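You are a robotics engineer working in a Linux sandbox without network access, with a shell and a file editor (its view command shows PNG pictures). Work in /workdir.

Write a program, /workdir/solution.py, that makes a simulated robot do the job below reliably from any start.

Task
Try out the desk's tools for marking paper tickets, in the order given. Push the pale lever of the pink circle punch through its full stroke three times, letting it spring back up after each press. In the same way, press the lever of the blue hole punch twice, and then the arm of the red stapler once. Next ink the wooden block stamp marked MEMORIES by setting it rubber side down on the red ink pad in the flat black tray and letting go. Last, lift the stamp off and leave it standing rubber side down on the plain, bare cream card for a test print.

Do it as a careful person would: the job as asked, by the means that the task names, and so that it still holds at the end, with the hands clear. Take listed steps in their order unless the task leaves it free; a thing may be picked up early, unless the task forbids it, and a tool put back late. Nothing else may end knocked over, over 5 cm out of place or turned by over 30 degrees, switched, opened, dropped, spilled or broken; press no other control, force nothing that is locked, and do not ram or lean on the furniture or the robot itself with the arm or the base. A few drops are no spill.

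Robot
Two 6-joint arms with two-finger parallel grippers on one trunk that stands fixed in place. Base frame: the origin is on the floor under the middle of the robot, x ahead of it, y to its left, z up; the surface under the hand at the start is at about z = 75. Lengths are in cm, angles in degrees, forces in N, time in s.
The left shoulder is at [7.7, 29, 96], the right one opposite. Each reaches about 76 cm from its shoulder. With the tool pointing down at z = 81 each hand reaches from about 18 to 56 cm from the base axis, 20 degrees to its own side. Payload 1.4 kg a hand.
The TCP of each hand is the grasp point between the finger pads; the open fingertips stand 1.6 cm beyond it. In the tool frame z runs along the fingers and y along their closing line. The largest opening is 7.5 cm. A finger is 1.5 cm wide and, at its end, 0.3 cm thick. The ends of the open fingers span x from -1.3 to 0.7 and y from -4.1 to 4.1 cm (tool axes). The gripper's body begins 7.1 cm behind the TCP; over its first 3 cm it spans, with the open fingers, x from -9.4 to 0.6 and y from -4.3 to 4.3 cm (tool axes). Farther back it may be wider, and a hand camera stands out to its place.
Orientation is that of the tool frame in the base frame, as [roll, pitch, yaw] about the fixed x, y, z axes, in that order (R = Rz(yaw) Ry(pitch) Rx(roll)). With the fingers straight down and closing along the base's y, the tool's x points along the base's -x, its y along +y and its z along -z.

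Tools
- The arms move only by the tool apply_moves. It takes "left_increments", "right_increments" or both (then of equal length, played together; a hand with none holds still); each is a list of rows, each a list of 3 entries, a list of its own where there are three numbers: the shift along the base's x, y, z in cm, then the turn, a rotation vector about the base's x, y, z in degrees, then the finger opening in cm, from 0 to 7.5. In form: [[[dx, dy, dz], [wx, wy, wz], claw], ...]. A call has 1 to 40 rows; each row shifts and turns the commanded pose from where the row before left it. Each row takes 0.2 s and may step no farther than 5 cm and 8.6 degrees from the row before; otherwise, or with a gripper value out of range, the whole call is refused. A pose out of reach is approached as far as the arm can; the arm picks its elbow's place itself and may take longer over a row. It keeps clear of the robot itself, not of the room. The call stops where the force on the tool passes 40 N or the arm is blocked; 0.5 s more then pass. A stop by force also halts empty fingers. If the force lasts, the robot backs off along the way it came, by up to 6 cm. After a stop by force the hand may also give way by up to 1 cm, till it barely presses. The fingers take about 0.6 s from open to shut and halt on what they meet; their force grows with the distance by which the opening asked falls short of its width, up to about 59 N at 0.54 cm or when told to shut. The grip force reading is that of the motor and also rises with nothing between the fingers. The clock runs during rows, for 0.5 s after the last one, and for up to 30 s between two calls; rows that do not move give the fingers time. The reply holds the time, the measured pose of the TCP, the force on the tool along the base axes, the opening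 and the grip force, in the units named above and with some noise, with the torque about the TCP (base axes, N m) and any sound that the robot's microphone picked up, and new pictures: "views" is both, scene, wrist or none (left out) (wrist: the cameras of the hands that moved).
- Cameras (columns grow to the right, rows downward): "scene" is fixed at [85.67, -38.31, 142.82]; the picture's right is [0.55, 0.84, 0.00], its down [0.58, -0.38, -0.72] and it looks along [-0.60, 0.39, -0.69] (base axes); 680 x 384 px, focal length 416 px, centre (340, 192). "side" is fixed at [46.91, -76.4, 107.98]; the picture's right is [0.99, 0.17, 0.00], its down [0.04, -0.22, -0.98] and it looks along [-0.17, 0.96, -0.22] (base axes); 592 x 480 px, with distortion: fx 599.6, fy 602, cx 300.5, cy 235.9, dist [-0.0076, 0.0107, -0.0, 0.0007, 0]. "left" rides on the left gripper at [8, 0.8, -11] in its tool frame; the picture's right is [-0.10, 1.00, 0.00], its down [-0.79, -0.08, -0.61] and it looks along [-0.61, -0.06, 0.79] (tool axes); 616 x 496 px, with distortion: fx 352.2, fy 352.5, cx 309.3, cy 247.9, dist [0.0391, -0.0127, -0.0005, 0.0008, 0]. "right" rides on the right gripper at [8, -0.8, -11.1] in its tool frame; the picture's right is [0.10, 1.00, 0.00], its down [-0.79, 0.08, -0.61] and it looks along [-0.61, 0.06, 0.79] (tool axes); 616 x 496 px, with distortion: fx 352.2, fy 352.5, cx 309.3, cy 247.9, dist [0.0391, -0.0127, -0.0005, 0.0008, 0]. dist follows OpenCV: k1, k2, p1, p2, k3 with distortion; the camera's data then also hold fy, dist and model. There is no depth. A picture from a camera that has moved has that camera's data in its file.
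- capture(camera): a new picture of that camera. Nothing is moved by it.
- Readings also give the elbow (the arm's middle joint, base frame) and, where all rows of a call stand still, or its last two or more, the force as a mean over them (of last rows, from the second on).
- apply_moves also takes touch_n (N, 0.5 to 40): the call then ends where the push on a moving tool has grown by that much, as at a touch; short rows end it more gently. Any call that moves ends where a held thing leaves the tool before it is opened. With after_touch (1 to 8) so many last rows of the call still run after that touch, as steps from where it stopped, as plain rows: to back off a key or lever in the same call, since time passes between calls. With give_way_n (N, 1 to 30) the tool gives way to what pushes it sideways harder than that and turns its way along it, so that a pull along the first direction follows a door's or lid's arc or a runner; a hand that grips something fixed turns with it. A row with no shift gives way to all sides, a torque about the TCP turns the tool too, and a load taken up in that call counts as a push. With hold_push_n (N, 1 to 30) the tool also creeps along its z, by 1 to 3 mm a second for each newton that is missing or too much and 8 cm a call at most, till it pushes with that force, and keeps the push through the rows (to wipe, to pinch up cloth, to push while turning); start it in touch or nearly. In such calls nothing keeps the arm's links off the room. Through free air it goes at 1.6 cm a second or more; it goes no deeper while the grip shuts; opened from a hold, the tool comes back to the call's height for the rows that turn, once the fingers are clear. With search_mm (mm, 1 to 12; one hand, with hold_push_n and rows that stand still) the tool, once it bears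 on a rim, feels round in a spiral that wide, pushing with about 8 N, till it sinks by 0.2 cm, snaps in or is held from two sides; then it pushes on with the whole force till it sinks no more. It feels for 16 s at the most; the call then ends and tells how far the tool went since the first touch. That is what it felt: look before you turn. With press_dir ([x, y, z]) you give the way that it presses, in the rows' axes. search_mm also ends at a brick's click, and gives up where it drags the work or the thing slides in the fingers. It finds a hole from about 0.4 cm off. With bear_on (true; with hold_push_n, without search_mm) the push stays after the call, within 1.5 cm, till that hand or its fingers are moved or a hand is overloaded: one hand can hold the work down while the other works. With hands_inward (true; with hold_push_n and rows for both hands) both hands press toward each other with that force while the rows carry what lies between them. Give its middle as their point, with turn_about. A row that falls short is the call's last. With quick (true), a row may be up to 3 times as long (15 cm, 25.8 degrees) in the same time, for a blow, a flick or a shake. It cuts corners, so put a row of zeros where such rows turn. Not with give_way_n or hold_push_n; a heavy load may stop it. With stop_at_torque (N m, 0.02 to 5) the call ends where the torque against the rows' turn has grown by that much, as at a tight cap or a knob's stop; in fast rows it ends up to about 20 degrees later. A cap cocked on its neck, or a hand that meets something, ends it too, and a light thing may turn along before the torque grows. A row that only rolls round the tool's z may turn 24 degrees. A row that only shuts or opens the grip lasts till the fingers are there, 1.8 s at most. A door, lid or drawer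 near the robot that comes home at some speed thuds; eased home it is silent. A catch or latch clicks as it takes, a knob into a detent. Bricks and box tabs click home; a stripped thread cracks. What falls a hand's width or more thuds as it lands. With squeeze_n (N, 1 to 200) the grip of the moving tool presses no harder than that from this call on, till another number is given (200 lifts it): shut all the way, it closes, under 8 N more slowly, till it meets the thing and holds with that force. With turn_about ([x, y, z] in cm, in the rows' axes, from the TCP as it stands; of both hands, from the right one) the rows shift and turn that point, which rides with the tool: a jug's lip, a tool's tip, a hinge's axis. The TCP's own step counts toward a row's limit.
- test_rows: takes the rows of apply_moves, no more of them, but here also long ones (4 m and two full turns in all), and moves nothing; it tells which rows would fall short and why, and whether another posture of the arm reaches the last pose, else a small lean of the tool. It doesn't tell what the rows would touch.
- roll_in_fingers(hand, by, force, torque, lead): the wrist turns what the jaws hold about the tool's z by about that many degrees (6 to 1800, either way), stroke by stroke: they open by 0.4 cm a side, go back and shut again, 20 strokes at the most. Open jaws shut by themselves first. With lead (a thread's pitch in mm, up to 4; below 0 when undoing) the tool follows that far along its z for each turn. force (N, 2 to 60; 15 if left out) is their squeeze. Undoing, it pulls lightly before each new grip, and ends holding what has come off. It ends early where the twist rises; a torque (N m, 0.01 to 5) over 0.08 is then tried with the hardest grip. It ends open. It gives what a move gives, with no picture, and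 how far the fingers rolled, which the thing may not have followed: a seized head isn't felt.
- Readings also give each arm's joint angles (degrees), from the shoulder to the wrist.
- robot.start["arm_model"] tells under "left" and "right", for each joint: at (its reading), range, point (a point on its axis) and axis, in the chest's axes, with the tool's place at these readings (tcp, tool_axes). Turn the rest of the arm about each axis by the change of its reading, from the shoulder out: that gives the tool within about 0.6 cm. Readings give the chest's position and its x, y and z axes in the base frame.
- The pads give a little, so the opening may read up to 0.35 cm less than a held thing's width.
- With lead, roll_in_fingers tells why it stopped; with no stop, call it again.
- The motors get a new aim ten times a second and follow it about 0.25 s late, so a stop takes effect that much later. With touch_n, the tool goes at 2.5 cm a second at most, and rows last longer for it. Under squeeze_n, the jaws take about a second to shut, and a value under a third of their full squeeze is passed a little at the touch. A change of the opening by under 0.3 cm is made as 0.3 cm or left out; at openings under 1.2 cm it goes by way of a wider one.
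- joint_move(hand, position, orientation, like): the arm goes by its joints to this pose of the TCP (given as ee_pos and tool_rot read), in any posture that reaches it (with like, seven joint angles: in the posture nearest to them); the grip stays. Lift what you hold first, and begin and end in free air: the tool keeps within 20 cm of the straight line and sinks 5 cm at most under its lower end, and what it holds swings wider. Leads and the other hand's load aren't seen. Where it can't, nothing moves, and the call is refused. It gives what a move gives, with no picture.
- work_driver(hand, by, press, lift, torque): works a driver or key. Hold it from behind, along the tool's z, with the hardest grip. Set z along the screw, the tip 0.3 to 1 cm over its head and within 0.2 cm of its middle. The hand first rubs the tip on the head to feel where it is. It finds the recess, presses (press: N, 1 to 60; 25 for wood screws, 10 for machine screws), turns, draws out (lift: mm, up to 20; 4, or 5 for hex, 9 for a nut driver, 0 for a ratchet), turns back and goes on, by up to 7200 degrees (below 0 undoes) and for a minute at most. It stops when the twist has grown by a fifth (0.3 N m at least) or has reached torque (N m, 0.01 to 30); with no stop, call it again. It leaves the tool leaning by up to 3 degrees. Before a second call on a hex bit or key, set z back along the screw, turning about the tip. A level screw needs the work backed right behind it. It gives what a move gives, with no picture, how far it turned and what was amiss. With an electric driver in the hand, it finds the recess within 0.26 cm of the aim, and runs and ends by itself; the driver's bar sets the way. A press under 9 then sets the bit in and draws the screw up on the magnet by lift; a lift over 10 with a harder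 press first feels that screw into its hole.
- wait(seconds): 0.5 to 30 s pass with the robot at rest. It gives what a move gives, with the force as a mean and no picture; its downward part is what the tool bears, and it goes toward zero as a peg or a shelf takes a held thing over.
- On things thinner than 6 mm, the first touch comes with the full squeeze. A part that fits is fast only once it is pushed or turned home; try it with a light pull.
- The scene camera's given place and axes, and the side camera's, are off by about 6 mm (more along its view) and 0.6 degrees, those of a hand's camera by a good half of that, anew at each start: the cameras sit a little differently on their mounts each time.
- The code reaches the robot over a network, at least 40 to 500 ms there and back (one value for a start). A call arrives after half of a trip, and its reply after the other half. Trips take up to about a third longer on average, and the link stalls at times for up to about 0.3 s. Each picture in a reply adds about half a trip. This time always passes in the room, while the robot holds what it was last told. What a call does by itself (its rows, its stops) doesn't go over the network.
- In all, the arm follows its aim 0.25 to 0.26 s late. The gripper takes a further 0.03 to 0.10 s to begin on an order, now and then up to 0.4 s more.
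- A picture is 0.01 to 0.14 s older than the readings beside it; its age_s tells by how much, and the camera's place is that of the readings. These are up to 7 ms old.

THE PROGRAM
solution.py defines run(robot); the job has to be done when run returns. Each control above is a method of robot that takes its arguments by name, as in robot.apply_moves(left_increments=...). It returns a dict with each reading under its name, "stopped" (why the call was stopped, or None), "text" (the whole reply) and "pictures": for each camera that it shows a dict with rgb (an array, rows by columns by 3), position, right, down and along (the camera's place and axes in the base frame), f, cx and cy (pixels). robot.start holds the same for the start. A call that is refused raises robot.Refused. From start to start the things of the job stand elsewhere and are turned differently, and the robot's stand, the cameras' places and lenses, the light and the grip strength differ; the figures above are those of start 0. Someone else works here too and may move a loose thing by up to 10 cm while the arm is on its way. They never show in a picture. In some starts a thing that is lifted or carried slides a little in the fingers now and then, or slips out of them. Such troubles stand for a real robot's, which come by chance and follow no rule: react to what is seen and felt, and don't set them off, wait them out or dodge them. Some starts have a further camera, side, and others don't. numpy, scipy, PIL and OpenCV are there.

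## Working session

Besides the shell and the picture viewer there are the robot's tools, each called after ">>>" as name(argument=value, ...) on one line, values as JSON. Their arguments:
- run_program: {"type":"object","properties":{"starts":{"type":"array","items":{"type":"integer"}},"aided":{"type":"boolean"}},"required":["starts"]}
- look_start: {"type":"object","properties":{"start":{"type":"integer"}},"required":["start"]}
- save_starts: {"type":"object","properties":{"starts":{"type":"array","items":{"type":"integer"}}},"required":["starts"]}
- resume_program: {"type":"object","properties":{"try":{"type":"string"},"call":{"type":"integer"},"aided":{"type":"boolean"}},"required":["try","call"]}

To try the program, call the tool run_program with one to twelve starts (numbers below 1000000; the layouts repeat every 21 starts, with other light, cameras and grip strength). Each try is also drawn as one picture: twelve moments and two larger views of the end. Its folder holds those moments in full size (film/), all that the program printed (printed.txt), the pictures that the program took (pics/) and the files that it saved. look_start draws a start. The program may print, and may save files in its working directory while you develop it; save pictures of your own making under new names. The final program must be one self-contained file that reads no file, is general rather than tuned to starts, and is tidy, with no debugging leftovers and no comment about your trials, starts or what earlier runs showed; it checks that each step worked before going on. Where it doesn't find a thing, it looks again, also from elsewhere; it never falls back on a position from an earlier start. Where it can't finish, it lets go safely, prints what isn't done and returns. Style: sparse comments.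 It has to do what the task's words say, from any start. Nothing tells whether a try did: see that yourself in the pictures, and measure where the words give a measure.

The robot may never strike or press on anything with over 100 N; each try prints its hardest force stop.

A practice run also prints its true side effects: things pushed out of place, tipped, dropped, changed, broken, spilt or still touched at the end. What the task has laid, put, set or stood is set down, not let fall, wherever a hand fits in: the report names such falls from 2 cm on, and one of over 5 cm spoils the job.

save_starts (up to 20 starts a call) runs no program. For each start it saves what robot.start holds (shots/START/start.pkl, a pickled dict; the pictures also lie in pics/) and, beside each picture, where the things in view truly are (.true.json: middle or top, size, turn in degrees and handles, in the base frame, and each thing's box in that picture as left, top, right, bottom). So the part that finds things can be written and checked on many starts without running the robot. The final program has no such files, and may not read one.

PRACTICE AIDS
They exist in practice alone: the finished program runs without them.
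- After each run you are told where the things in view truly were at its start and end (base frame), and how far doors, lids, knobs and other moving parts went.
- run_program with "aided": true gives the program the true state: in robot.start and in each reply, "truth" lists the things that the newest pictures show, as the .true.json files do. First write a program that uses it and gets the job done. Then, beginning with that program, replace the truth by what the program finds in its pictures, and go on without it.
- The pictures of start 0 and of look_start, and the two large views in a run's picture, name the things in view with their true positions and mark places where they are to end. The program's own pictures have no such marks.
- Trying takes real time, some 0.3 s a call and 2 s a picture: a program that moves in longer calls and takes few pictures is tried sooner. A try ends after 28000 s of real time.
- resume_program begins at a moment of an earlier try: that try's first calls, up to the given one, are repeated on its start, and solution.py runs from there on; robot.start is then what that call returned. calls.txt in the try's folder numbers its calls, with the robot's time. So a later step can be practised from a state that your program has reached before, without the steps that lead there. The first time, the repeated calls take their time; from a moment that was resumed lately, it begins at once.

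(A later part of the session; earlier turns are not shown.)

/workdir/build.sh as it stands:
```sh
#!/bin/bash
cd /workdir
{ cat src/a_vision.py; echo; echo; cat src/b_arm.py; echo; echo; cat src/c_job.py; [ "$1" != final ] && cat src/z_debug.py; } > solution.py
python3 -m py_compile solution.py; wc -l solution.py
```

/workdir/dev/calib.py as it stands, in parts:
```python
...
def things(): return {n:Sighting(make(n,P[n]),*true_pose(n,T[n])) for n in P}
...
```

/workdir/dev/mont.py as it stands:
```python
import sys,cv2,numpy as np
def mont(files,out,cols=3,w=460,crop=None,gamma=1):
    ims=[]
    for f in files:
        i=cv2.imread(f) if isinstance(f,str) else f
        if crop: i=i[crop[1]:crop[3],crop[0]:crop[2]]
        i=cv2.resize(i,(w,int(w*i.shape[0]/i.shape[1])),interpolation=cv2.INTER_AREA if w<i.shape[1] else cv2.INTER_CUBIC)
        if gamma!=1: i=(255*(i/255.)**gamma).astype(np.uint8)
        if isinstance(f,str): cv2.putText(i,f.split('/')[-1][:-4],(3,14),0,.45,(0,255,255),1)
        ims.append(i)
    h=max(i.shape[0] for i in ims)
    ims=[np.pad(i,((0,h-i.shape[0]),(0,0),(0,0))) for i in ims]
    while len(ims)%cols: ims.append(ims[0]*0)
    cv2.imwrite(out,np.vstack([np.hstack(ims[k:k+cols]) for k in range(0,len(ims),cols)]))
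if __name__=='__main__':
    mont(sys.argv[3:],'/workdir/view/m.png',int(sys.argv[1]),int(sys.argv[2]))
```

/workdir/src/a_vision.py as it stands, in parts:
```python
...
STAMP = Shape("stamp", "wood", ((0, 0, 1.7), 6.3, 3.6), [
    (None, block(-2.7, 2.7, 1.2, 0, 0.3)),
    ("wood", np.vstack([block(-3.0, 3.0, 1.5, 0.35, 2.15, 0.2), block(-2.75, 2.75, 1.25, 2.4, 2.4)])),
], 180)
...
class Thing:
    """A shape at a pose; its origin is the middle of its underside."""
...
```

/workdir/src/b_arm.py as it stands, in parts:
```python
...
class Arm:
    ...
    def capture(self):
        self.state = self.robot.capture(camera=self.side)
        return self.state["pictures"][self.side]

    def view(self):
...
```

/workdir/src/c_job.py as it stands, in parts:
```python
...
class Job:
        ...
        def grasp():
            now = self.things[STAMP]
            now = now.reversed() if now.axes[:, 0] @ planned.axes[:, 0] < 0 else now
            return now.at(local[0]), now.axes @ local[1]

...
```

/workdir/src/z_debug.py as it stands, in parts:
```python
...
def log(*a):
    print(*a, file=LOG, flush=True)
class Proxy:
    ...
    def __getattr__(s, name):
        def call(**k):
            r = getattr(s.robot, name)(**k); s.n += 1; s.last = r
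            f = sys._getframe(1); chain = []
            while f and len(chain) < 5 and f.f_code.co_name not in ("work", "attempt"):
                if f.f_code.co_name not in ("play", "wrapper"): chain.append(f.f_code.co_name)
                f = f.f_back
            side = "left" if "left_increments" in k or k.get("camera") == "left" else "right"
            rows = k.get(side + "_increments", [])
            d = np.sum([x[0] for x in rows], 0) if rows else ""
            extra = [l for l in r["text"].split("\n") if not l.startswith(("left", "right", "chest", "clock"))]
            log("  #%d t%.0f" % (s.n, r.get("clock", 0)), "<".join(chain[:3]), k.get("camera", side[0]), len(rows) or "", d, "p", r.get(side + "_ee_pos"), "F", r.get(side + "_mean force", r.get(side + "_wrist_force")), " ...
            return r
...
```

>>> run_program(starts=[1,4])

```text
start 1: the program crashed; ended at 16 s after 6 calls; force stops 0; side effects: none; picture: runs/006_start1/film.png
truly, at the start (base frame, cm): punch lever middle [39.5, -5.0, 80.8], turned to -14.0 degrees (shut -14.0, open 0.0); hole punch lever middle [38.0, -22.0, 80.8], turned to -0.0 degrees (shut 0.0, open 16.0); stapler arm middle [37.0, 9.9, 79.1], turned to -0.0 degrees (shut 0.0, open 9.0); rubber stamp middle [22.4, 29.9, 76.2], turned -115.0 degrees; red ink pad middle [40.2, 25.1, 75.8], turned 158.0 degrees; card middle [53.6, -3.1, 75.0], turned 145.0 degrees; stapler middle [37.0, 10.0, 76.6], turned -90.0 degrees; hole punch middle [39.0, -22.0, 76.9], turned -90.0 degrees; self-adhesive button middle [57.1, 27.5, 75.4], turned -70.0 degrees; card strip middle [53.0, -36.5, 75.0], turned -93.0 degrees; punch ram middle [39.0, -5.0, 78.8], slid to 1.22 (shut -0.1, open 1.4); short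 piece of twine middle [59.1, 28.7, 75.3]; circle punch middle [37.9, -5.0, 77.5], turned -90.0 degrees; heart sticker middle [60.3, 25.0, 75.2], turned -90.0 degrees; card strip middle [36.2, -7.0, 76.2], turned -90.0 degrees; long piece of twine middle [62.8, 17.0, 75.5]
truly, at the end (base frame, cm): punch lever middle [39.5, -5.0, 80.8], turned to -14.0 degrees (shut -14.0, open 0.0); hole punch lever middle [38.0, -22.0, 80.8], turned to -0.0 degrees (shut 0.0, open 16.0); stapler arm middle [37.0, 9.9, 79.1], turned to -0.0 degrees (shut 0.0, open 9.0); rubber stamp middle [22.4, 29.9, 76.2], turned -115.0 degrees; red ink pad middle [40.2, 25.1, 75.8], turned 158.0 degrees; card middle [53.6, -3.1, 75.0], turned 145.0 degrees; punch ram middle [39.0, -5.0, 78.8], slid to 1.22 (shut -0.1, open 1.4); circle punch middle [37.9, -5.0, 77.5], turned -90.0 degrees; card strip middle [36.2, -7.0, 76.2], turned -90.0 degrees; stapler middle [37.0, 10.0, 76.6], turned -90.0 degrees; hole punch middle [39.0, -22.0, 76.9], turned -90.0 degrees; self-adhesive button middle [62.0, -8.5, 75.3], turned -90.0 degrees; self-adhesive button middle [62.5, -13.5, 75.3], turned -65.0 degrees; self-adhesive button middle [61.5, -18.5, 75.3], turned -40.0 degrees; ticket booth sticker middle [63.3, 11.9, 75.6], turned -90.0 degrees; self-adhesive button middle [62.5, -23.5, 75.3], turned -15.0 degrees
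truly, parts that move: punch lever turns from -14 (shut) to 0 (open) degrees: -14 at the start, -14 to -14 on the way, -14 at the end; hole punch lever turns from 0 (shut) to 16 (open) degrees: -0 at the start, -0 to -0 on the way, -0 at the end; stapler arm turns from 0 (shut) to 9 (open) degrees: -0 at the start, -0 to -0 on the way, -0 at the end; punch ram slides from -1 (shut) to 14 (open) mm: 12.2 at the start, 12.2 to 12.2 on the way, 12.2 at the end
Traceback (most recent call last):
  File "solution.py", line 1014, in run
    _run(Proxy(robot))
    ~~~~^^^^^^^^^^^^^^
  File "solution.py", line 946, in run
    Job(robot).work()
    ~~~~~~~~~~~~~~~^^
  File "solution.py", line 937, in work
    self.attempt(self.press, shape)
    ~~~~~~~~~~~~^^^^^^^^^^^^^^^^^^^
  File "solution.py", line 924, in attempt
    return action(*args)
  File "solution.py", line 774, in press
    self.close_in(arm, shape, touch)
    ~~~~~~~~~~~~~^^^^^^^^^^^^^^^^^^^
  File "solution.py", line 744, in close_in
    self.sight(arm, shape)
    ~~~~~~~~~~^^^^^^^^^^^^
  File "solution.py", line 994, in wrapper
    out = plain(self, *a, **k); return out
  File "solution.py", line 722, in sight
    known, view = self.things[shape], arm.view()
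                                      ~~~~~~~~^^
  File "solution.py", line 589, in view
    hand = Thing(hand_shape(self.width), self.place, self.axes)
                            ^^^^^^^^^^
  File "solution.py", line 575, in width
    return self.state[self.side + "_gripper_width"]
           ~~~~~~~~~~^^^^^^^^^^^^^^^^^^^^^^^^^^^^^^
KeyError: 'right_gripper_width'

start 4: the program crashed; ended at 22 s after 7 calls; force stops 0; side effects: none; picture: runs/006_start4/film.png
truly, at the start (base frame, cm): punch lever middle [44.5, -5.0, 80.8], turned to -14.0 degrees (shut -14.0, open 0.0); hole punch lever middle [43.0, -22.0, 80.8], turned to -0.0 degrees (shut 0.0, open 16.0); stapler arm middle [42.0, 9.9, 79.1], turned to -0.0 degrees (shut 0.0, open 9.0); rubber stamp middle [28.2, 10.9, 76.2], turned 119.0 degrees; red ink pad middle [42.6, 22.9, 75.8], turned -167.0 degrees; card middle [60.0, -0.7, 75.0], turned 155.0 degrees; stapler middle [42.0, 10.0, 76.6], turned -90.0 degrees; punch ram middle [44.0, -5.0, 78.8], slid to 1.22 (shut -0.1, open 1.4); circle punch middle [42.9, -5.0, 77.5], turned -90.0 degrees; card strip middle [41.2, -7.0, 76.2], turned -90.0 degrees; hole punch middle [44.0, -22.0, 76.9], turned -90.0 degrees; card strip middle [58.0, -36.5, 75.0], turned -93.0 degrees; self-adhesive button middle [62.1, 27.5, 75.4], turned -70.0 degrees
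truly, at the end (base frame, cm): punch lever middle [44.5, -5.0, 80.8], turned to -14.0 degrees (shut -14.0, open 0.0); hole punch lever middle [43.0, -22.0, 80.8], turned to -0.0 degrees (shut 0.0, open 16.0); stapler arm middle [42.0, 9.9, 79.1], turned to -0.0 degrees (shut 0.0, open 9.0); rubber stamp middle [28.2, 10.9, 76.2], turned 119.0 degrees; red ink pad middle [42.6, 22.9, 75.8], turned -167.0 degrees; card middle [60.0, -0.7, 75.0], turned 155.0 degrees; punch ram middle [44.0, -5.0, 78.8], slid to 1.22 (shut -0.1, open 1.4); circle punch middle [42.9, -5.0, 77.5], turned -90.0 degrees; card strip middle [41.2, -7.0, 76.2], turned -90.0 degrees; stapler middle [42.0, 10.0, 76.6], turned -90.0 degrees; hole punch middle [44.0, -22.0, 76.9], turned -90.0 degrees; self-adhesive button middle [67.0, -8.5, 75.3], turned -90.0 degrees; self-adhesive button middle [67.5, -13.5, 75.3], turned -65.0 degrees; self-adhesive button middle [66.5, -18.5, 75.3], turned -40.0 degrees; ticket booth sticker middle [68.3, 11.9, 75.6], turned -90.0 degrees; self-adhesive button middle [67.5, -23.5, 75.3], turned -15.0 degrees
truly, parts that move: punch lever turns from -14 (shut) to 0 (open) degrees: -14 at the start, -14 to -14 on the way, -14 at the end; hole punch lever turns from 0 (shut) to 16 (open) degrees: -0 at the start, -0 to -0 on the way, -0 at the end; stapler arm turns from 0 (shut) to 9 (open) degrees: -0 at the start, -0 to -0 on the way, -0 at the end; punch ram slides from -1 (shut) to 14 (open) mm: 12.2 at the start, 12.2 to 12.2 on the way, 12.2 at the end
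Traceback (most recent call last):
  File "solution.py", line 1014, in run
    _run(Proxy(robot))
    ~~~~^^^^^^^^^^^^^^
  File "solution.py", line 946, in run
    Job(robot).work()
    ~~~~~~~~~~~~~~~^^
  File "solution.py", line 937, in work
    self.attempt(self.press, shape)
    ~~~~~~~~~~~~^^^^^^^^^^^^^^^^^^^
  File "solution.py", line 924, in attempt
    return action(*args)
  File "solution.py", line 774, in press
    self.close_in(arm, shape, touch)
    ~~~~~~~~~~~~~^^^^^^^^^^^^^^^^^^^
  File "solution.py", line 744, in close_in
    self.sight(arm, shape)
    ~~~~~~~~~~^^^^^^^^^^^^
  File "solution.py", line 994, in wrapper
    out = plain(self, *a, **k); return out
  File "solution.py", line 722, in sight
    known, view = self.things[shape], arm.view()
                                      ~~~~~~~~^^
  File "solution.py", line 589, in view
    hand = Thing(hand_shape(self.width), self.place, self.axes)
                            ^^^^^^^^^^
  File "solution.py", line 575, in width
    return self.state[self.side + "_gripper_width"]
           ~~~~~~~~~~^^^^^^^^^^^^^^^^^^^^^^^^^^^^^^
KeyError: 'right_gripper_width'
```

```bash
cd /workdir; python3 - <<'EOF'
p='src/b_arm.py';s=open(p).read()
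s=s.replace('''        self.state = self.robot.capture(camera=self.side)
        return self.state["pictures"][self.side]
''','''        self.state = self.robot.wait(seconds=0.5)
        return self.robot.capture(camera=self.side)["pictures"][self.side]
''')
open(p,'w').write(s)
p='src/z_debug.py';s=open(p).read()
s=s.replace('''            log("  #%d''','''            if name != "wait": log("  #%d''')
open(p,'w').write(s)
EOF
./build.sh; cat runs/006_start4/log.txt
```

```text
1014 solution.py
  #1 t0 fixed_views<survey scene   p None F None w None  
SURVEY 2.9s circle punch [41.8  -4.13 75.  ] 178 0.86; hole punch [ 43.28 -21.65  75.  ] -179 0.94; stapler [40.71 10.73 75.  ] 91 0.82; ink pad [41.24 23.56 75.  ] 14 0.58; stamp [26.74 11.53 75.  ] 121 0.93; card [59.12  0.02 75.  ] 156 0.96;
PRESS circle punch right head 38 tilt 10
  #2 t7 travel<park<use l 14 [-2.01 20.66 -0.  ] p [28.41, 34.6, 102.19] F [2.7, -0.2, 1.6] w 7.49  
  #3 t9 steer<travel<park l 5 [-0.4  -0.1  -4.19] p [27.94, 34.46, 98.05] F [3.7, 0.0, 1.5] w 7.49  
  #4 t11 set_fingers<press r 4 [0. 0. 0.] p [27.33, -44.54, 98.24] F [0.24, -0.07, 0.05] w 0.0  
  #5 t19 travel<close_in<press r 33 [14.81 39.61  0.  ] p [42.11, -5.01, 98.62] F [-4.1, -3.1, -1.2] w 0.0  
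  #6 t21 steer<travel<close_in r 10 [ 2.08  1.51 -9.53] p [44.26, -3.44, 89.44] F [-1.3, -1.5, 0.9] w 0.0  
  #7 t0 capture<view<sight right   p None F None w None  
   off [0. 0. 0.] [0. 0. 0.] change None
```

>>> run_program(starts=[4])

```text
start 4: the program crashed; ended at 214 s after 134 calls; force stops 0; side effects: stamp memories is still touched; picture: runs/007_start4/film.png
truly, at the start (base frame, cm): punch lever middle [44.5, -5.0, 80.8], turned to -14.0 degrees (shut -14.0, open 0.0); hole punch lever middle [43.0, -22.0, 80.8], turned to -0.0 degrees (shut 0.0, open 16.0); stapler arm middle [42.0, 9.9, 79.1], turned to -0.0 degrees (shut 0.0, open 9.0); rubber stamp middle [28.2, 10.9, 76.2], turned 119.0 degrees; red ink pad middle [42.6, 22.9, 75.8], turned -167.0 degrees; card middle [60.0, -0.7, 75.0], turned 155.0 degrees; stapler middle [42.0, 10.0, 76.6], turned -90.0 degrees; punch ram middle [44.0, -5.0, 78.8], slid to 1.22 (shut -0.1, open 1.4); circle punch middle [42.9, -5.0, 77.5], turned -90.0 degrees; card strip middle [41.2, -7.0, 76.2], turned -90.0 degrees; hole punch middle [44.0, -22.0, 76.9], turned -90.0 degrees; card strip middle [58.0, -36.5, 75.0], turned -93.0 degrees; self-adhesive button middle [62.1, 27.5, 75.4], turned -70.0 degrees
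truly, at the end (base frame, cm): punch lever middle [44.6, -5.0, 80.8], turned to -14.0 degrees (shut -14.0, open 0.0); hole punch lever middle [43.0, -22.0, 80.8], turned to -0.0 degrees (shut 0.0, open 16.0); stapler arm middle [42.0, 9.9, 79.1], turned to -0.0 degrees (shut 0.0, open 9.0); rubber stamp middle [28.4, 11.1, 76.3], turned 118.0 degrees; red ink pad middle [42.6, 22.9, 75.8], turned -167.0 degrees; card middle [60.0, -0.7, 75.0], turned 155.0 degrees; stapler middle [42.0, 10.0, 76.6], turned -90.0 degrees; card strip middle [41.3, -7.0, 76.2], turned -90.0 degrees; circle punch middle [42.9, -5.0, 77.5], turned -90.0 degrees; punch ram middle [44.1, -5.0, 78.8], slid to 1.22 (shut -0.1, open 1.4); hole punch middle [44.0, -22.0, 76.9], turned -90.0 degrees; card strip middle [58.0, -36.5, 75.0], turned -93.0 degrees; self-adhesive button middle [62.1, 27.5, 75.4], turned -70.0 degrees; heart sticker middle [65.3, 25.0, 75.2], turned -90.0 degrees; short piece of twine middle [64.1, 28.7, 75.3]; long piece of twine middle [67.8, 17.0, 75.5]
truly, parts that move: punch lever turns from -14 (shut) to 0 (open) degrees: -14 at the start, -14 to 0 on the way, -14 at the end; hole punch lever turns from 0 (shut) to 16 (open) degrees: -0 at the start, -0 to 16 on the way, -0 at the end; stapler arm turns from 0 (shut) to 9 (open) degrees: -0 at the start, -0 to 9 on the way, -0 at the end; punch ram slides from -1 (shut) to 14 (open) mm: 12.2 at the start, -0 to 12.2 on the way, 12.2 at the end
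Traceback (most recent call last):
  File "solution.py", line 1014, in run
    _run(Proxy(robot))
    ~~~~^^^^^^^^^^^^^^
  File "solution.py", line 946, in run
    Job(robot).work()
    ~~~~~~~~~~~~~~~^^
  File "solution.py", line 939, in work
    self.attempt(self.stand_stamp, target)
    ~~~~~~~~~~~~^^^^^^^^^^^^^^^^^^^^^^^^^^
  File "solution.py", line 924, in attempt
    return action(*args)
  File "solution.py", line 916, in stand_stamp
    arm = self.pick(target)
  File "solution.py", line 870, in pick
    stamp, hand = self.things.pop(STAMP), Thing(STAMP, *grasp())
                                                        ~~~~~^^
  File "solution.py", line 856, in grasp
    now = self.things[STAMP]
          ~~~~~~~~~~~^^^^^^^
KeyError: <<run_path>.Shape object at 0x7fc41ddd1f30>
```

```bash
cd /workdir; cat runs/007_start4/printed.txt | head -3; grep -v "^  #" runs/007_start4/log.txt | cut -c1-200; sed -n 8,36p runs/007_start4/log.txt | grep "^  #" | cut -c1-170; tail -12 runs/007_start4/log.txt | cut -c1-170; cd dev; python3 mont.py 4 330 ../runs/007_start4/fit0[125789].jpg ../runs/007_start4/fit1[01].jpg
```

```text
Traceback (most recent call last):
SURVEY 2.8s circle punch [41.8  -4.13 75.  ] 178 0.86; hole punch [ 43.28 -21.65  75.  ] -179 0.94; stapler [40.71 10.73 75.  ] 91 0.82; ink pad [41.24 23.56 75.  ] 14 0.58; stamp [26.74 11.53 75.  ] 
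PRESS circle punch right head 38 tilt 10
FIT 1 sight circle punch score 0.94 at [43.03 -5.08 75.  ] yaw 179.3 err [ 1.42 -1.29 -0.01] [-0.01  0.   -0.  ] tries 2
   off [-1.23  0.96 -0.  ] [ 1.42 -1.29 -0.01] change 1.5243057808568174
FIT 2 sight circle punch score 0.95 at [41.96 -4.06 75.  ] yaw 179.1 err [0.43 0.1  0.  ] [-0.   -0.    0.16] tries 2
   off [-1.39  0.89  0.16] [ 1.85 -1.18 -0.01] change 0.23784569548607865
STROKE sunk -0.31 force 26.0 pushed 9.1 firm 2
PRESS circle punch right head 38 tilt 10
FIT 3 sight circle punch score 0.95 at [41.89 -4.21 75.  ] yaw 178.8 err [-0.16  0.07  0.  ] [-0.    0.   -0.04] tries 2
   off [-1.49  0.97  0.11] [ 1.7  -1.11 -0.01] change 0.12437836883847941
STROKE sunk -0.24 force 27.4 pushed 9.4 firm 6
PRESS circle punch right head 38 tilt 10
FIT 4 sight circle punch score 0.95 at [41.82 -3.97 75.  ] yaw 178.9 err [ 0.48 -0.04 -0.  ] [-0.   -0.    0.02] tries 2
   off [-1.51  0.82  0.13] [ 2.18 -1.15 -0.02] change 0.151336176693162
STROKE sunk -0.25 force 26.8 pushed 9.1 firm 6
PRESS hole punch right head 14 tilt 10
FIT 5 sight hole punch score 0.92 at [ 42.66 -21.28  75.  ] yaw 178.4 err [-0.33 -0.16  0.01] [ 0.   -0.   -0.04] tries 2
   off [-0.88  0.45  0.09] [ 1.85 -1.31 -0.  ] change 0.6831465054566925
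FIT 6 sight hole punch score 0.92 at [ 43.18 -21.64  75.  ] yaw 178.9 err [-0.29  0.41 -0.  ] [ 0.   -0.    0.14] tries 2
   off [-0.77  0.44  0.23] [ 1.56 -0.9  -0.01] change 0.17689217279313096
STROKE sunk -0.33 force 24.2 pushed 6.7 firm 2
PRESS hole punch right head 14 tilt 10
FIT 7 sight hole punch score 0.92 at [ 43.35 -21.68  75.  ] yaw 178.8 err [-0.15  0.1   0.  ] [-0.    0.    0.01] tries 2
   off [-0.84  0.48  0.24] [ 1.41 -0.8  -0.01] change 0.0732208983834112
STROKE sunk -0.33 force 22.9 pushed 6.7 firm 2
PRESS stapler left head -24 tilt 10
FIT 8 sight stapler score 0.94 at [41.85  9.72 75.  ] yaw 93.5 err [ 1.66 -0.12 -0.  ] [-0.01  0.   -0.34] tries 2
   off [-1.14  1.01 -0.34] [ 1.66 -0.12 -0.  ] change 1.5960247265842893
FIT 9 sight stapler score 0.93 at [41.06 10.83 75.  ] yaw 93.9 err [-0.34 -0.   -0.  ] [-0.   -0.    0.02] tries 2
   off [-1.49  0.91 -0.32] [ 1.33 -0.12 -0.01] change 0.332257318836757
STROKE sunk 0.35 force 15.3 pushed 5.7 firm 2
GRIP 0.4s left [-0.   0.   2.1] head -59 tilt -0 3.0
FIT 10 sight stamp score 0.98 at [26.38 11.55 75.  ] yaw 122.3 err [ 1.54 -1.19 -0.01] [ 0.   -0.    0.13] tries 1
   off [-1.12  0.89 -0.2 ] [ 2.87 -1.31 -0.  ] change 0.3517068275629668
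FIT 11 sight stamp score 0.98 at [26.87 11.35 75.  ] yaw 122.7 err [-1.68 -0.49 -0.  ] [-0.    0.    0.05] tries 1
   off [-1.24  1.07 -0.15] [ 1.19 -1.8   0.03] change 0.21905102770481233
  #6 t21 steer<travel<close_in r 10 [ 2.11  1.57 -9.59] p [44.28, -3.43, 89.31] F [1.2, 0.1, 1.6] w 0.0  
  #8 t0 capture<view<sight right   p None F None w None  
  #9 t25 travel<close_in<press r 6 [-3.77 -1.79  0.  ] p [40.5, -5.36, 88.28] F [2.7, 0.3, -0.7] w 0.0  
  #10 t26 steer<travel<close_in r 2 [0.01 0.14 1.02] p [40.47, -5.22, 89.2] F [4.4, 1.9, 0.1] w 0.0  
  #11 t28 steer<travel<close_in r 3 [ 0.04 -0.   -1.87] p [40.48, -5.19, 87.88] F [2.3, 0.6, 1.3] w 0.0  
  #12 t29 steer<travel<close_in r 2 [ 0.03 -0.03 -0.55] p [40.47, -5.21, 87.68] F [-3.7, -3.0, 0.4] w 0.0  
  #14 t0 capture<view<sight right   p None F None w None  
  #15 t32 steer<press r 4 [ 0.2   0.06 -2.82] p [40.84, -4.95, 85.13] F [0.1, -1.4, 1.7] w 0.0  
  #16 t34 steer<press r 2 [-0.17 -0.2  -0.26] p [40.67, -5.08, 84.69] F [-2.4, -2.3, 1.3] w 0.0  
  #17 t35 lower<lower<press r 3 [ 0.  0. -1.] p [40.7, -5.06, 83.94] F [0.51, -0.31, 2.83] w 0.0  
  #18 t36 lower<lower<press r 3 [ 0.  0. -1.] p [40.57, -5.07, 83.37] F [-0.1, -0.57, 4.49] w 0.0  
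  #19 t38 lower<lower<press r 3 [ 0.  0. -1.] p [40.45, -5.11, 82.4] F [-1.58, -1.03, 4.66] w 0.0  
  #20 t39 lower<lower<press r 3 [ 0.  0. -1.] p [40.41, -5.07, 82.23] F [0.86, 0.39, 9.02] w 0.0  
  #21 t41 lower<lower<press r 3 [ 0.  0. -1.] p [40.42, -5.1, 82.12] F [-1.48, -1.08, 11.49] w 0.0  
  #22 t42 lower<lower<press r 3 [ 0.  0. -1.] p [40.43, -5.1, 81.95] F [-1.33, -1.28, 15.71] w 0.0  
  #23 t44 lower<lower<press r 3 [ 0.  0. -1.] p [40.39, -5.06, 81.81] F [-2.18, -1.84, 19.0] w 0.0  
  #24 t45 lower<lower<press r 3 [ 0.   0.  -0.7] p [40.44, -5.05, 81.58] F [-3.91, -2.82, 20.3] w 0.0  heard: thud
  #25 t46 lower<lower<press r 3 [ 0.   0.  -0.7] p [40.44, -5.06, 81.55] F [-2.84, -1.69, 23.86] w 0.0  
  #26 t48 lower<lower<press r 3 [ 0.   0.  -0.7] p [40.44, -5.05, 81.53] F [-5.95, -4.64, 25.96] w 0.0  
  #27 t50 lower<lower<press r 9 [0.  0.  9.1] p [40.72, -5.03, 83.84] F [0.76, 0.21, -0.71] w 0.0  
  #28 t52 steer<press r 4 [-0.05 -0.12  3.33] p [40.2, -5.51, 86.71] F [-0.4, 0.0, -2.4] w 0.0  
  #29 t53 travel<close_in<press r 3 [0.47 0.36 0.46] p [40.83, -5.06, 87.49] F [3.7, 1.5, -0.2] w 0.0  
  #31 t0 capture<view<sight right   p None F None w None  
   off [-1.12  0.89 -0.2 ] [ 2.87 -1.31 -0.  ] change 0.3517068275629668
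  #125 t201 travel<close_in<pick l 3 [-0.59  1.64 -0.  ] p [27.77, 10.61, 88.0] F [2.9, -3.0, -1.0] w 7.49  
  #126 t203 steer<travel<close_in l 8 [ 0.1   0.03 -7.2 ] p [27.86, 10.38, 81.41] F [-2.3, 1.2, 3.2] w 7.49  
  #127 t205 steer<travel<close_in l 2 [ 0.01  0.26 -0.61] p [27.71, 10.67, 80.63] F [-1.2, 0.0, 1.3] w 7.49  
  #129 t0 capture<view<sight left   p None F None w None  
FIT 11 sight stamp score 0.98 at [26.87 11.35 75.  ] yaw 122.7 err [-1.68 -0.49 -0.  ] [-0.    0.    0.05] tries 1
   off [-1.24  1.07 -0.15] [ 1.19 -1.8   0.03] change 0.21905102770481233
  #130 t208 steer<pick<stand_stamp l 3 [ 0.29 -0.21 -1.18] p [27.82, 10.69, 79.22] F [-2.5, 1.5, 1.2] w 7.49  
  #131 t209 steer<pick<stand_stamp l 2 [ 0.17 -0.23  0.23] p [27.99, 10.6, 79.32] F [-0.3, 1.2, -0.9] w 7.49  
  #132 t211 steer<pick<stand_stamp l 4 [-0.   -0.14 -2.07] p [28.48, 10.1, 77.69] F [-0.5, -0.2, 2.1] w 7.49  
  #133 t212 steer<pick<stand_stamp l 3 [-0.49  0.36 -0.44] p [28.01, 10.5, 77.24] F [0.2, -0.5, 2.0] w 7.49  
  #134 t214 set_fingers<pick<stand_stamp l 4 [0. 0. 0.] p [27.92, 10.54, 77.19] F [0.64, 0.07, 1.81] w 2.9  
```

View /workdir/view/m.png

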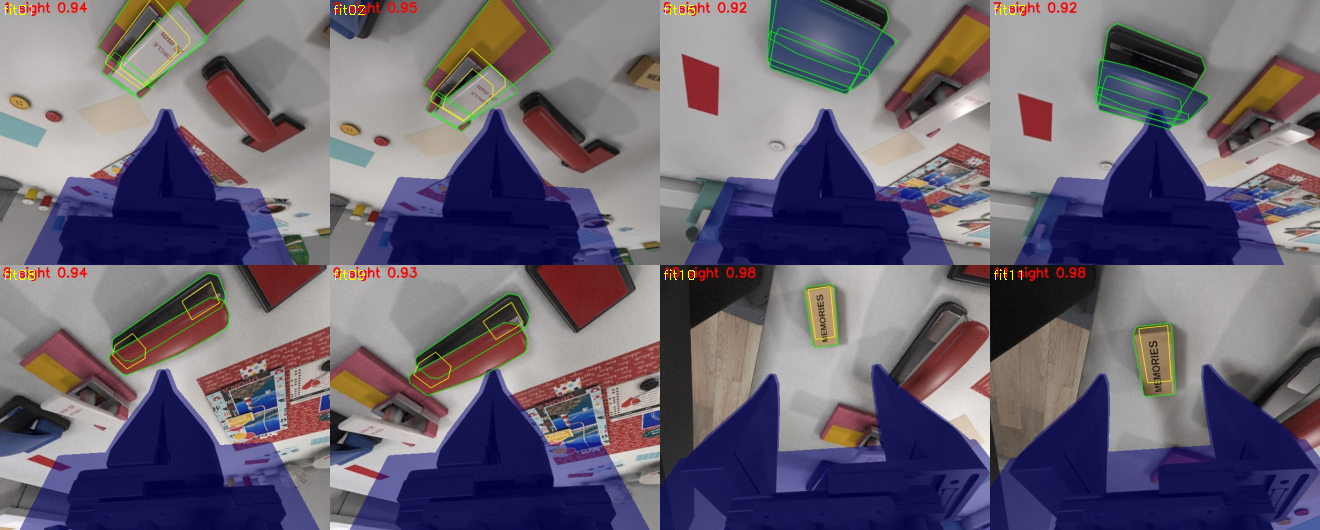

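```bash
cd /workdir; python3 - <<'EOF'
p='src/c_job.py';s=open(p).read()
s=s.replace("stamp, hand = self.things.pop(STAMP), Thing(STAMP, *grasp())","hand, stamp = Thing(STAMP, *grasp()), self.things.pop(STAMP)")
open(p,'w').write(s)
EOF
./build.sh
```

```text
1014 solution.py
```

>>> run_program(starts=[4,0])

```text
start 4: the program ran to its end; ended at 363 s after 220 calls; force stops 1, the hardest at 40 N; side effects: none; picture: runs/008_start4/film.png
truly, at the start (base frame, cm): punch lever middle [44.5, -5.0, 80.8], turned to -14.0 degrees (shut -14.0, open 0.0); hole punch lever middle [43.0, -22.0, 80.8], turned to -0.0 degrees (shut 0.0, open 16.0); stapler arm middle [42.0, 9.9, 79.1], turned to -0.0 degrees (shut 0.0, open 9.0); rubber stamp middle [28.2, 10.9, 76.2], turned 119.0 degrees; red ink pad middle [42.6, 22.9, 75.8], turned -167.0 degrees; card middle [60.0, -0.7, 75.0], turned 155.0 degrees; stapler middle [42.0, 10.0, 76.6], turned -90.0 degrees; punch ram middle [44.0, -5.0, 78.8], slid to 1.22 (shut -0.1, open 1.4); circle punch middle [42.9, -5.0, 77.5], turned -90.0 degrees; card strip middle [41.2, -7.0, 76.2], turned -90.0 degrees; hole punch middle [44.0, -22.0, 76.9], turned -90.0 degrees; card strip middle [58.0, -36.5, 75.0], turned -93.0 degrees; self-adhesive button middle [62.1, 27.5, 75.4], turned -70.0 degrees
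truly, at the end (base frame, cm): punch lever middle [44.6, -5.0, 80.8], turned to -14.0 degrees (shut -14.0, open 0.0); hole punch lever middle [43.0, -22.0, 80.8], turned to -0.0 degrees (shut 0.0, open 16.0); stapler arm middle [42.0, 9.8, 79.1], turned to -0.0 degrees (shut 0.0, open 9.0); rubber stamp middle [60.4, -0.7, 76.3], turned 140.0 degrees; red ink pad middle [42.6, 22.8, 75.8], turned -167.0 degrees; card middle [60.2, -0.8, 75.0], turned 155.0 degrees; hole punch middle [44.1, -22.0, 76.9], turned -90.0 degrees; stapler middle [42.0, 10.0, 76.6], turned -90.0 degrees; card strip middle [58.0, -36.5, 75.0], turned -93.0 degrees; card strip middle [41.3, -7.0, 76.2], turned -90.0 degrees; punch ram middle [44.1, -5.0, 78.8], slid to 1.22 (shut -0.1, open 1.4); circle punch middle [42.9, -5.0, 77.5], turned -90.0 degrees; self-adhesive button middle [62.1, 27.5, 75.4], turned -70.0 degrees; short piece of twine middle [64.1, 28.7, 75.3]; film strip paper middle [59.3, 54.0, 75.0], its own corners [[56.6, 54.8, 75.0], [57.7, 51.6, 75.0], [62.0, 53.1, 75.0], [61.0, 56.4, 75.0]], 100% lying open; heart sticker middle [65.3, 25.0, 75.2], turned -90.0 degrees
truly, parts that move: punch lever turns from -14 (shut) to 0 (open) degrees: -14 at the start, -14 to 0 on the way, -14 at the end; hole punch lever turns from 0 (shut) to 16 (open) degrees: -0 at the start, -0 to 16 on the way, -0 at the end; stapler arm turns from 0 (shut) to 9 (open) degrees: -0 at the start, -0 to 9 on the way, -0 at the end; punch ram slides from -1 (shut) to 14 (open) mm: 12.2 at the start, -0 to 12.2 on the way, 12.2 at the end
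Trying again: the right arm was stopped: stopped in row 2 (right hand): the force on the tool passed its limit at 40 N (the readings are from after the stop); the commanded pose is now the measured one.

start 0: the program ran to its end; ended at 357 s after 202 calls; force stops 0; side effects: none; picture: runs/008_start0/film.png
truly, at the start (base frame, cm): punch lever middle [44.5, -5.0, 80.8], turned to -14.0 degrees (shut -14.0, open 0.0); hole punch lever middle [43.0, -22.0, 80.8], turned to -0.0 degrees (shut 0.0, open 16.0); stapler arm middle [42.0, 9.9, 79.1], turned to -0.0 degrees (shut 0.0, open 9.0); rubber stamp middle [32.0, 9.4, 76.2], turned 145.0 degrees; red ink pad middle [45.7, 26.4, 75.8], turned -137.0 degrees; card middle [57.5, -10.5, 75.0], turned 89.0 degrees; punch ram middle [44.0, -5.0, 78.8], slid to 1.22 (shut -0.1, open 1.4); card strip middle [41.2, -7.0, 76.2], turned -90.0 degrees; stapler middle [42.0, 10.0, 76.6], turned -90.0 degrees; hole punch middle [44.0, -22.0, 76.9], turned -90.0 degrees; circle punch middle [42.8, -5.0, 77.5], turned -90.0 degrees; self-adhesive button middle [62.1, 27.5, 75.4], turned -70.0 degrees; card strip middle [58.0, -36.5, 75.0], turned -93.0 degrees; self-adhesive button middle [66.5, -18.5, 75.3], turned -40.0 degrees; self-adhesive button middle [67.0, -8.5, 75.3], turned -90.0 degrees; self-adhesive button middle [67.5, -13.5, 75.3], turned -65.0 degrees
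truly, at the end (base frame, cm): punch lever middle [44.7, -5.0, 80.8], turned to -14.0 degrees (shut -14.0, open 0.0); hole punch lever middle [43.0, -22.0, 80.8], turned to -0.0 degrees (shut 0.0, open 16.0); stapler arm middle [42.0, 9.8, 79.1], turned to -0.0 degrees (shut 0.0, open 9.0); rubber stamp middle [57.5, -10.7, 76.3], turned -90.0 degrees; red ink pad middle [45.8, 26.1, 75.8], turned -137.0 degrees; card middle [57.6, -10.4, 75.0], turned 90.0 degrees; hole punch middle [44.0, -22.0, 76.9], turned -90.0 degrees; card strip middle [41.3, -6.9, 76.2], turned -90.0 degrees; stapler middle [42.0, 10.0, 76.6], turned -90.0 degrees; card strip middle [58.0, -36.5, 75.0], turned -93.0 degrees; punch ram middle [44.1, -5.0, 78.8], slid to 1.22 (shut -0.1, open 1.4); circle punch middle [43.0, -5.0, 77.5], turned -90.0 degrees; self-adhesive button middle [62.1, 27.5, 75.4], turned -70.0 degrees; short piece of twine middle [64.1, 28.7, 75.3]; film strip paper middle [59.3, 53.9, 75.0], its own corners [[56.6, 54.8, 75.0], [57.7, 51.6, 75.0], [62.0, 53.1, 75.0], [61.0, 56.3, 75.0]], 100% lying open; black paper offcut middle [56.6, 58.6, 75.0], its own corners [[52.5, 59.2, 75.0], [55.8, 55.1, 75.0], [60.4, 57.5, 75.0], [57.6, 62.7, 75.0]], 100% lying open
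truly, parts that move: punch lever turns from -14 (shut) to 0 (open) degrees: -14 at the start, -14 to 0 on the way, -14 at the end; hole punch lever turns from 0 (shut) to 16 (open) degrees: -0 at the start, -0 to 16 on the way, -0 at the end; stapler arm turns from 0 (shut) to 9 (open) degrees: -0 at the start, -0 to 9 on the way, -0 at the end; punch ram slides from -1 (shut) to 14 (open) mm: 12.2 at the start, -0 to 12.2 on the way, 12.2 at the end
```

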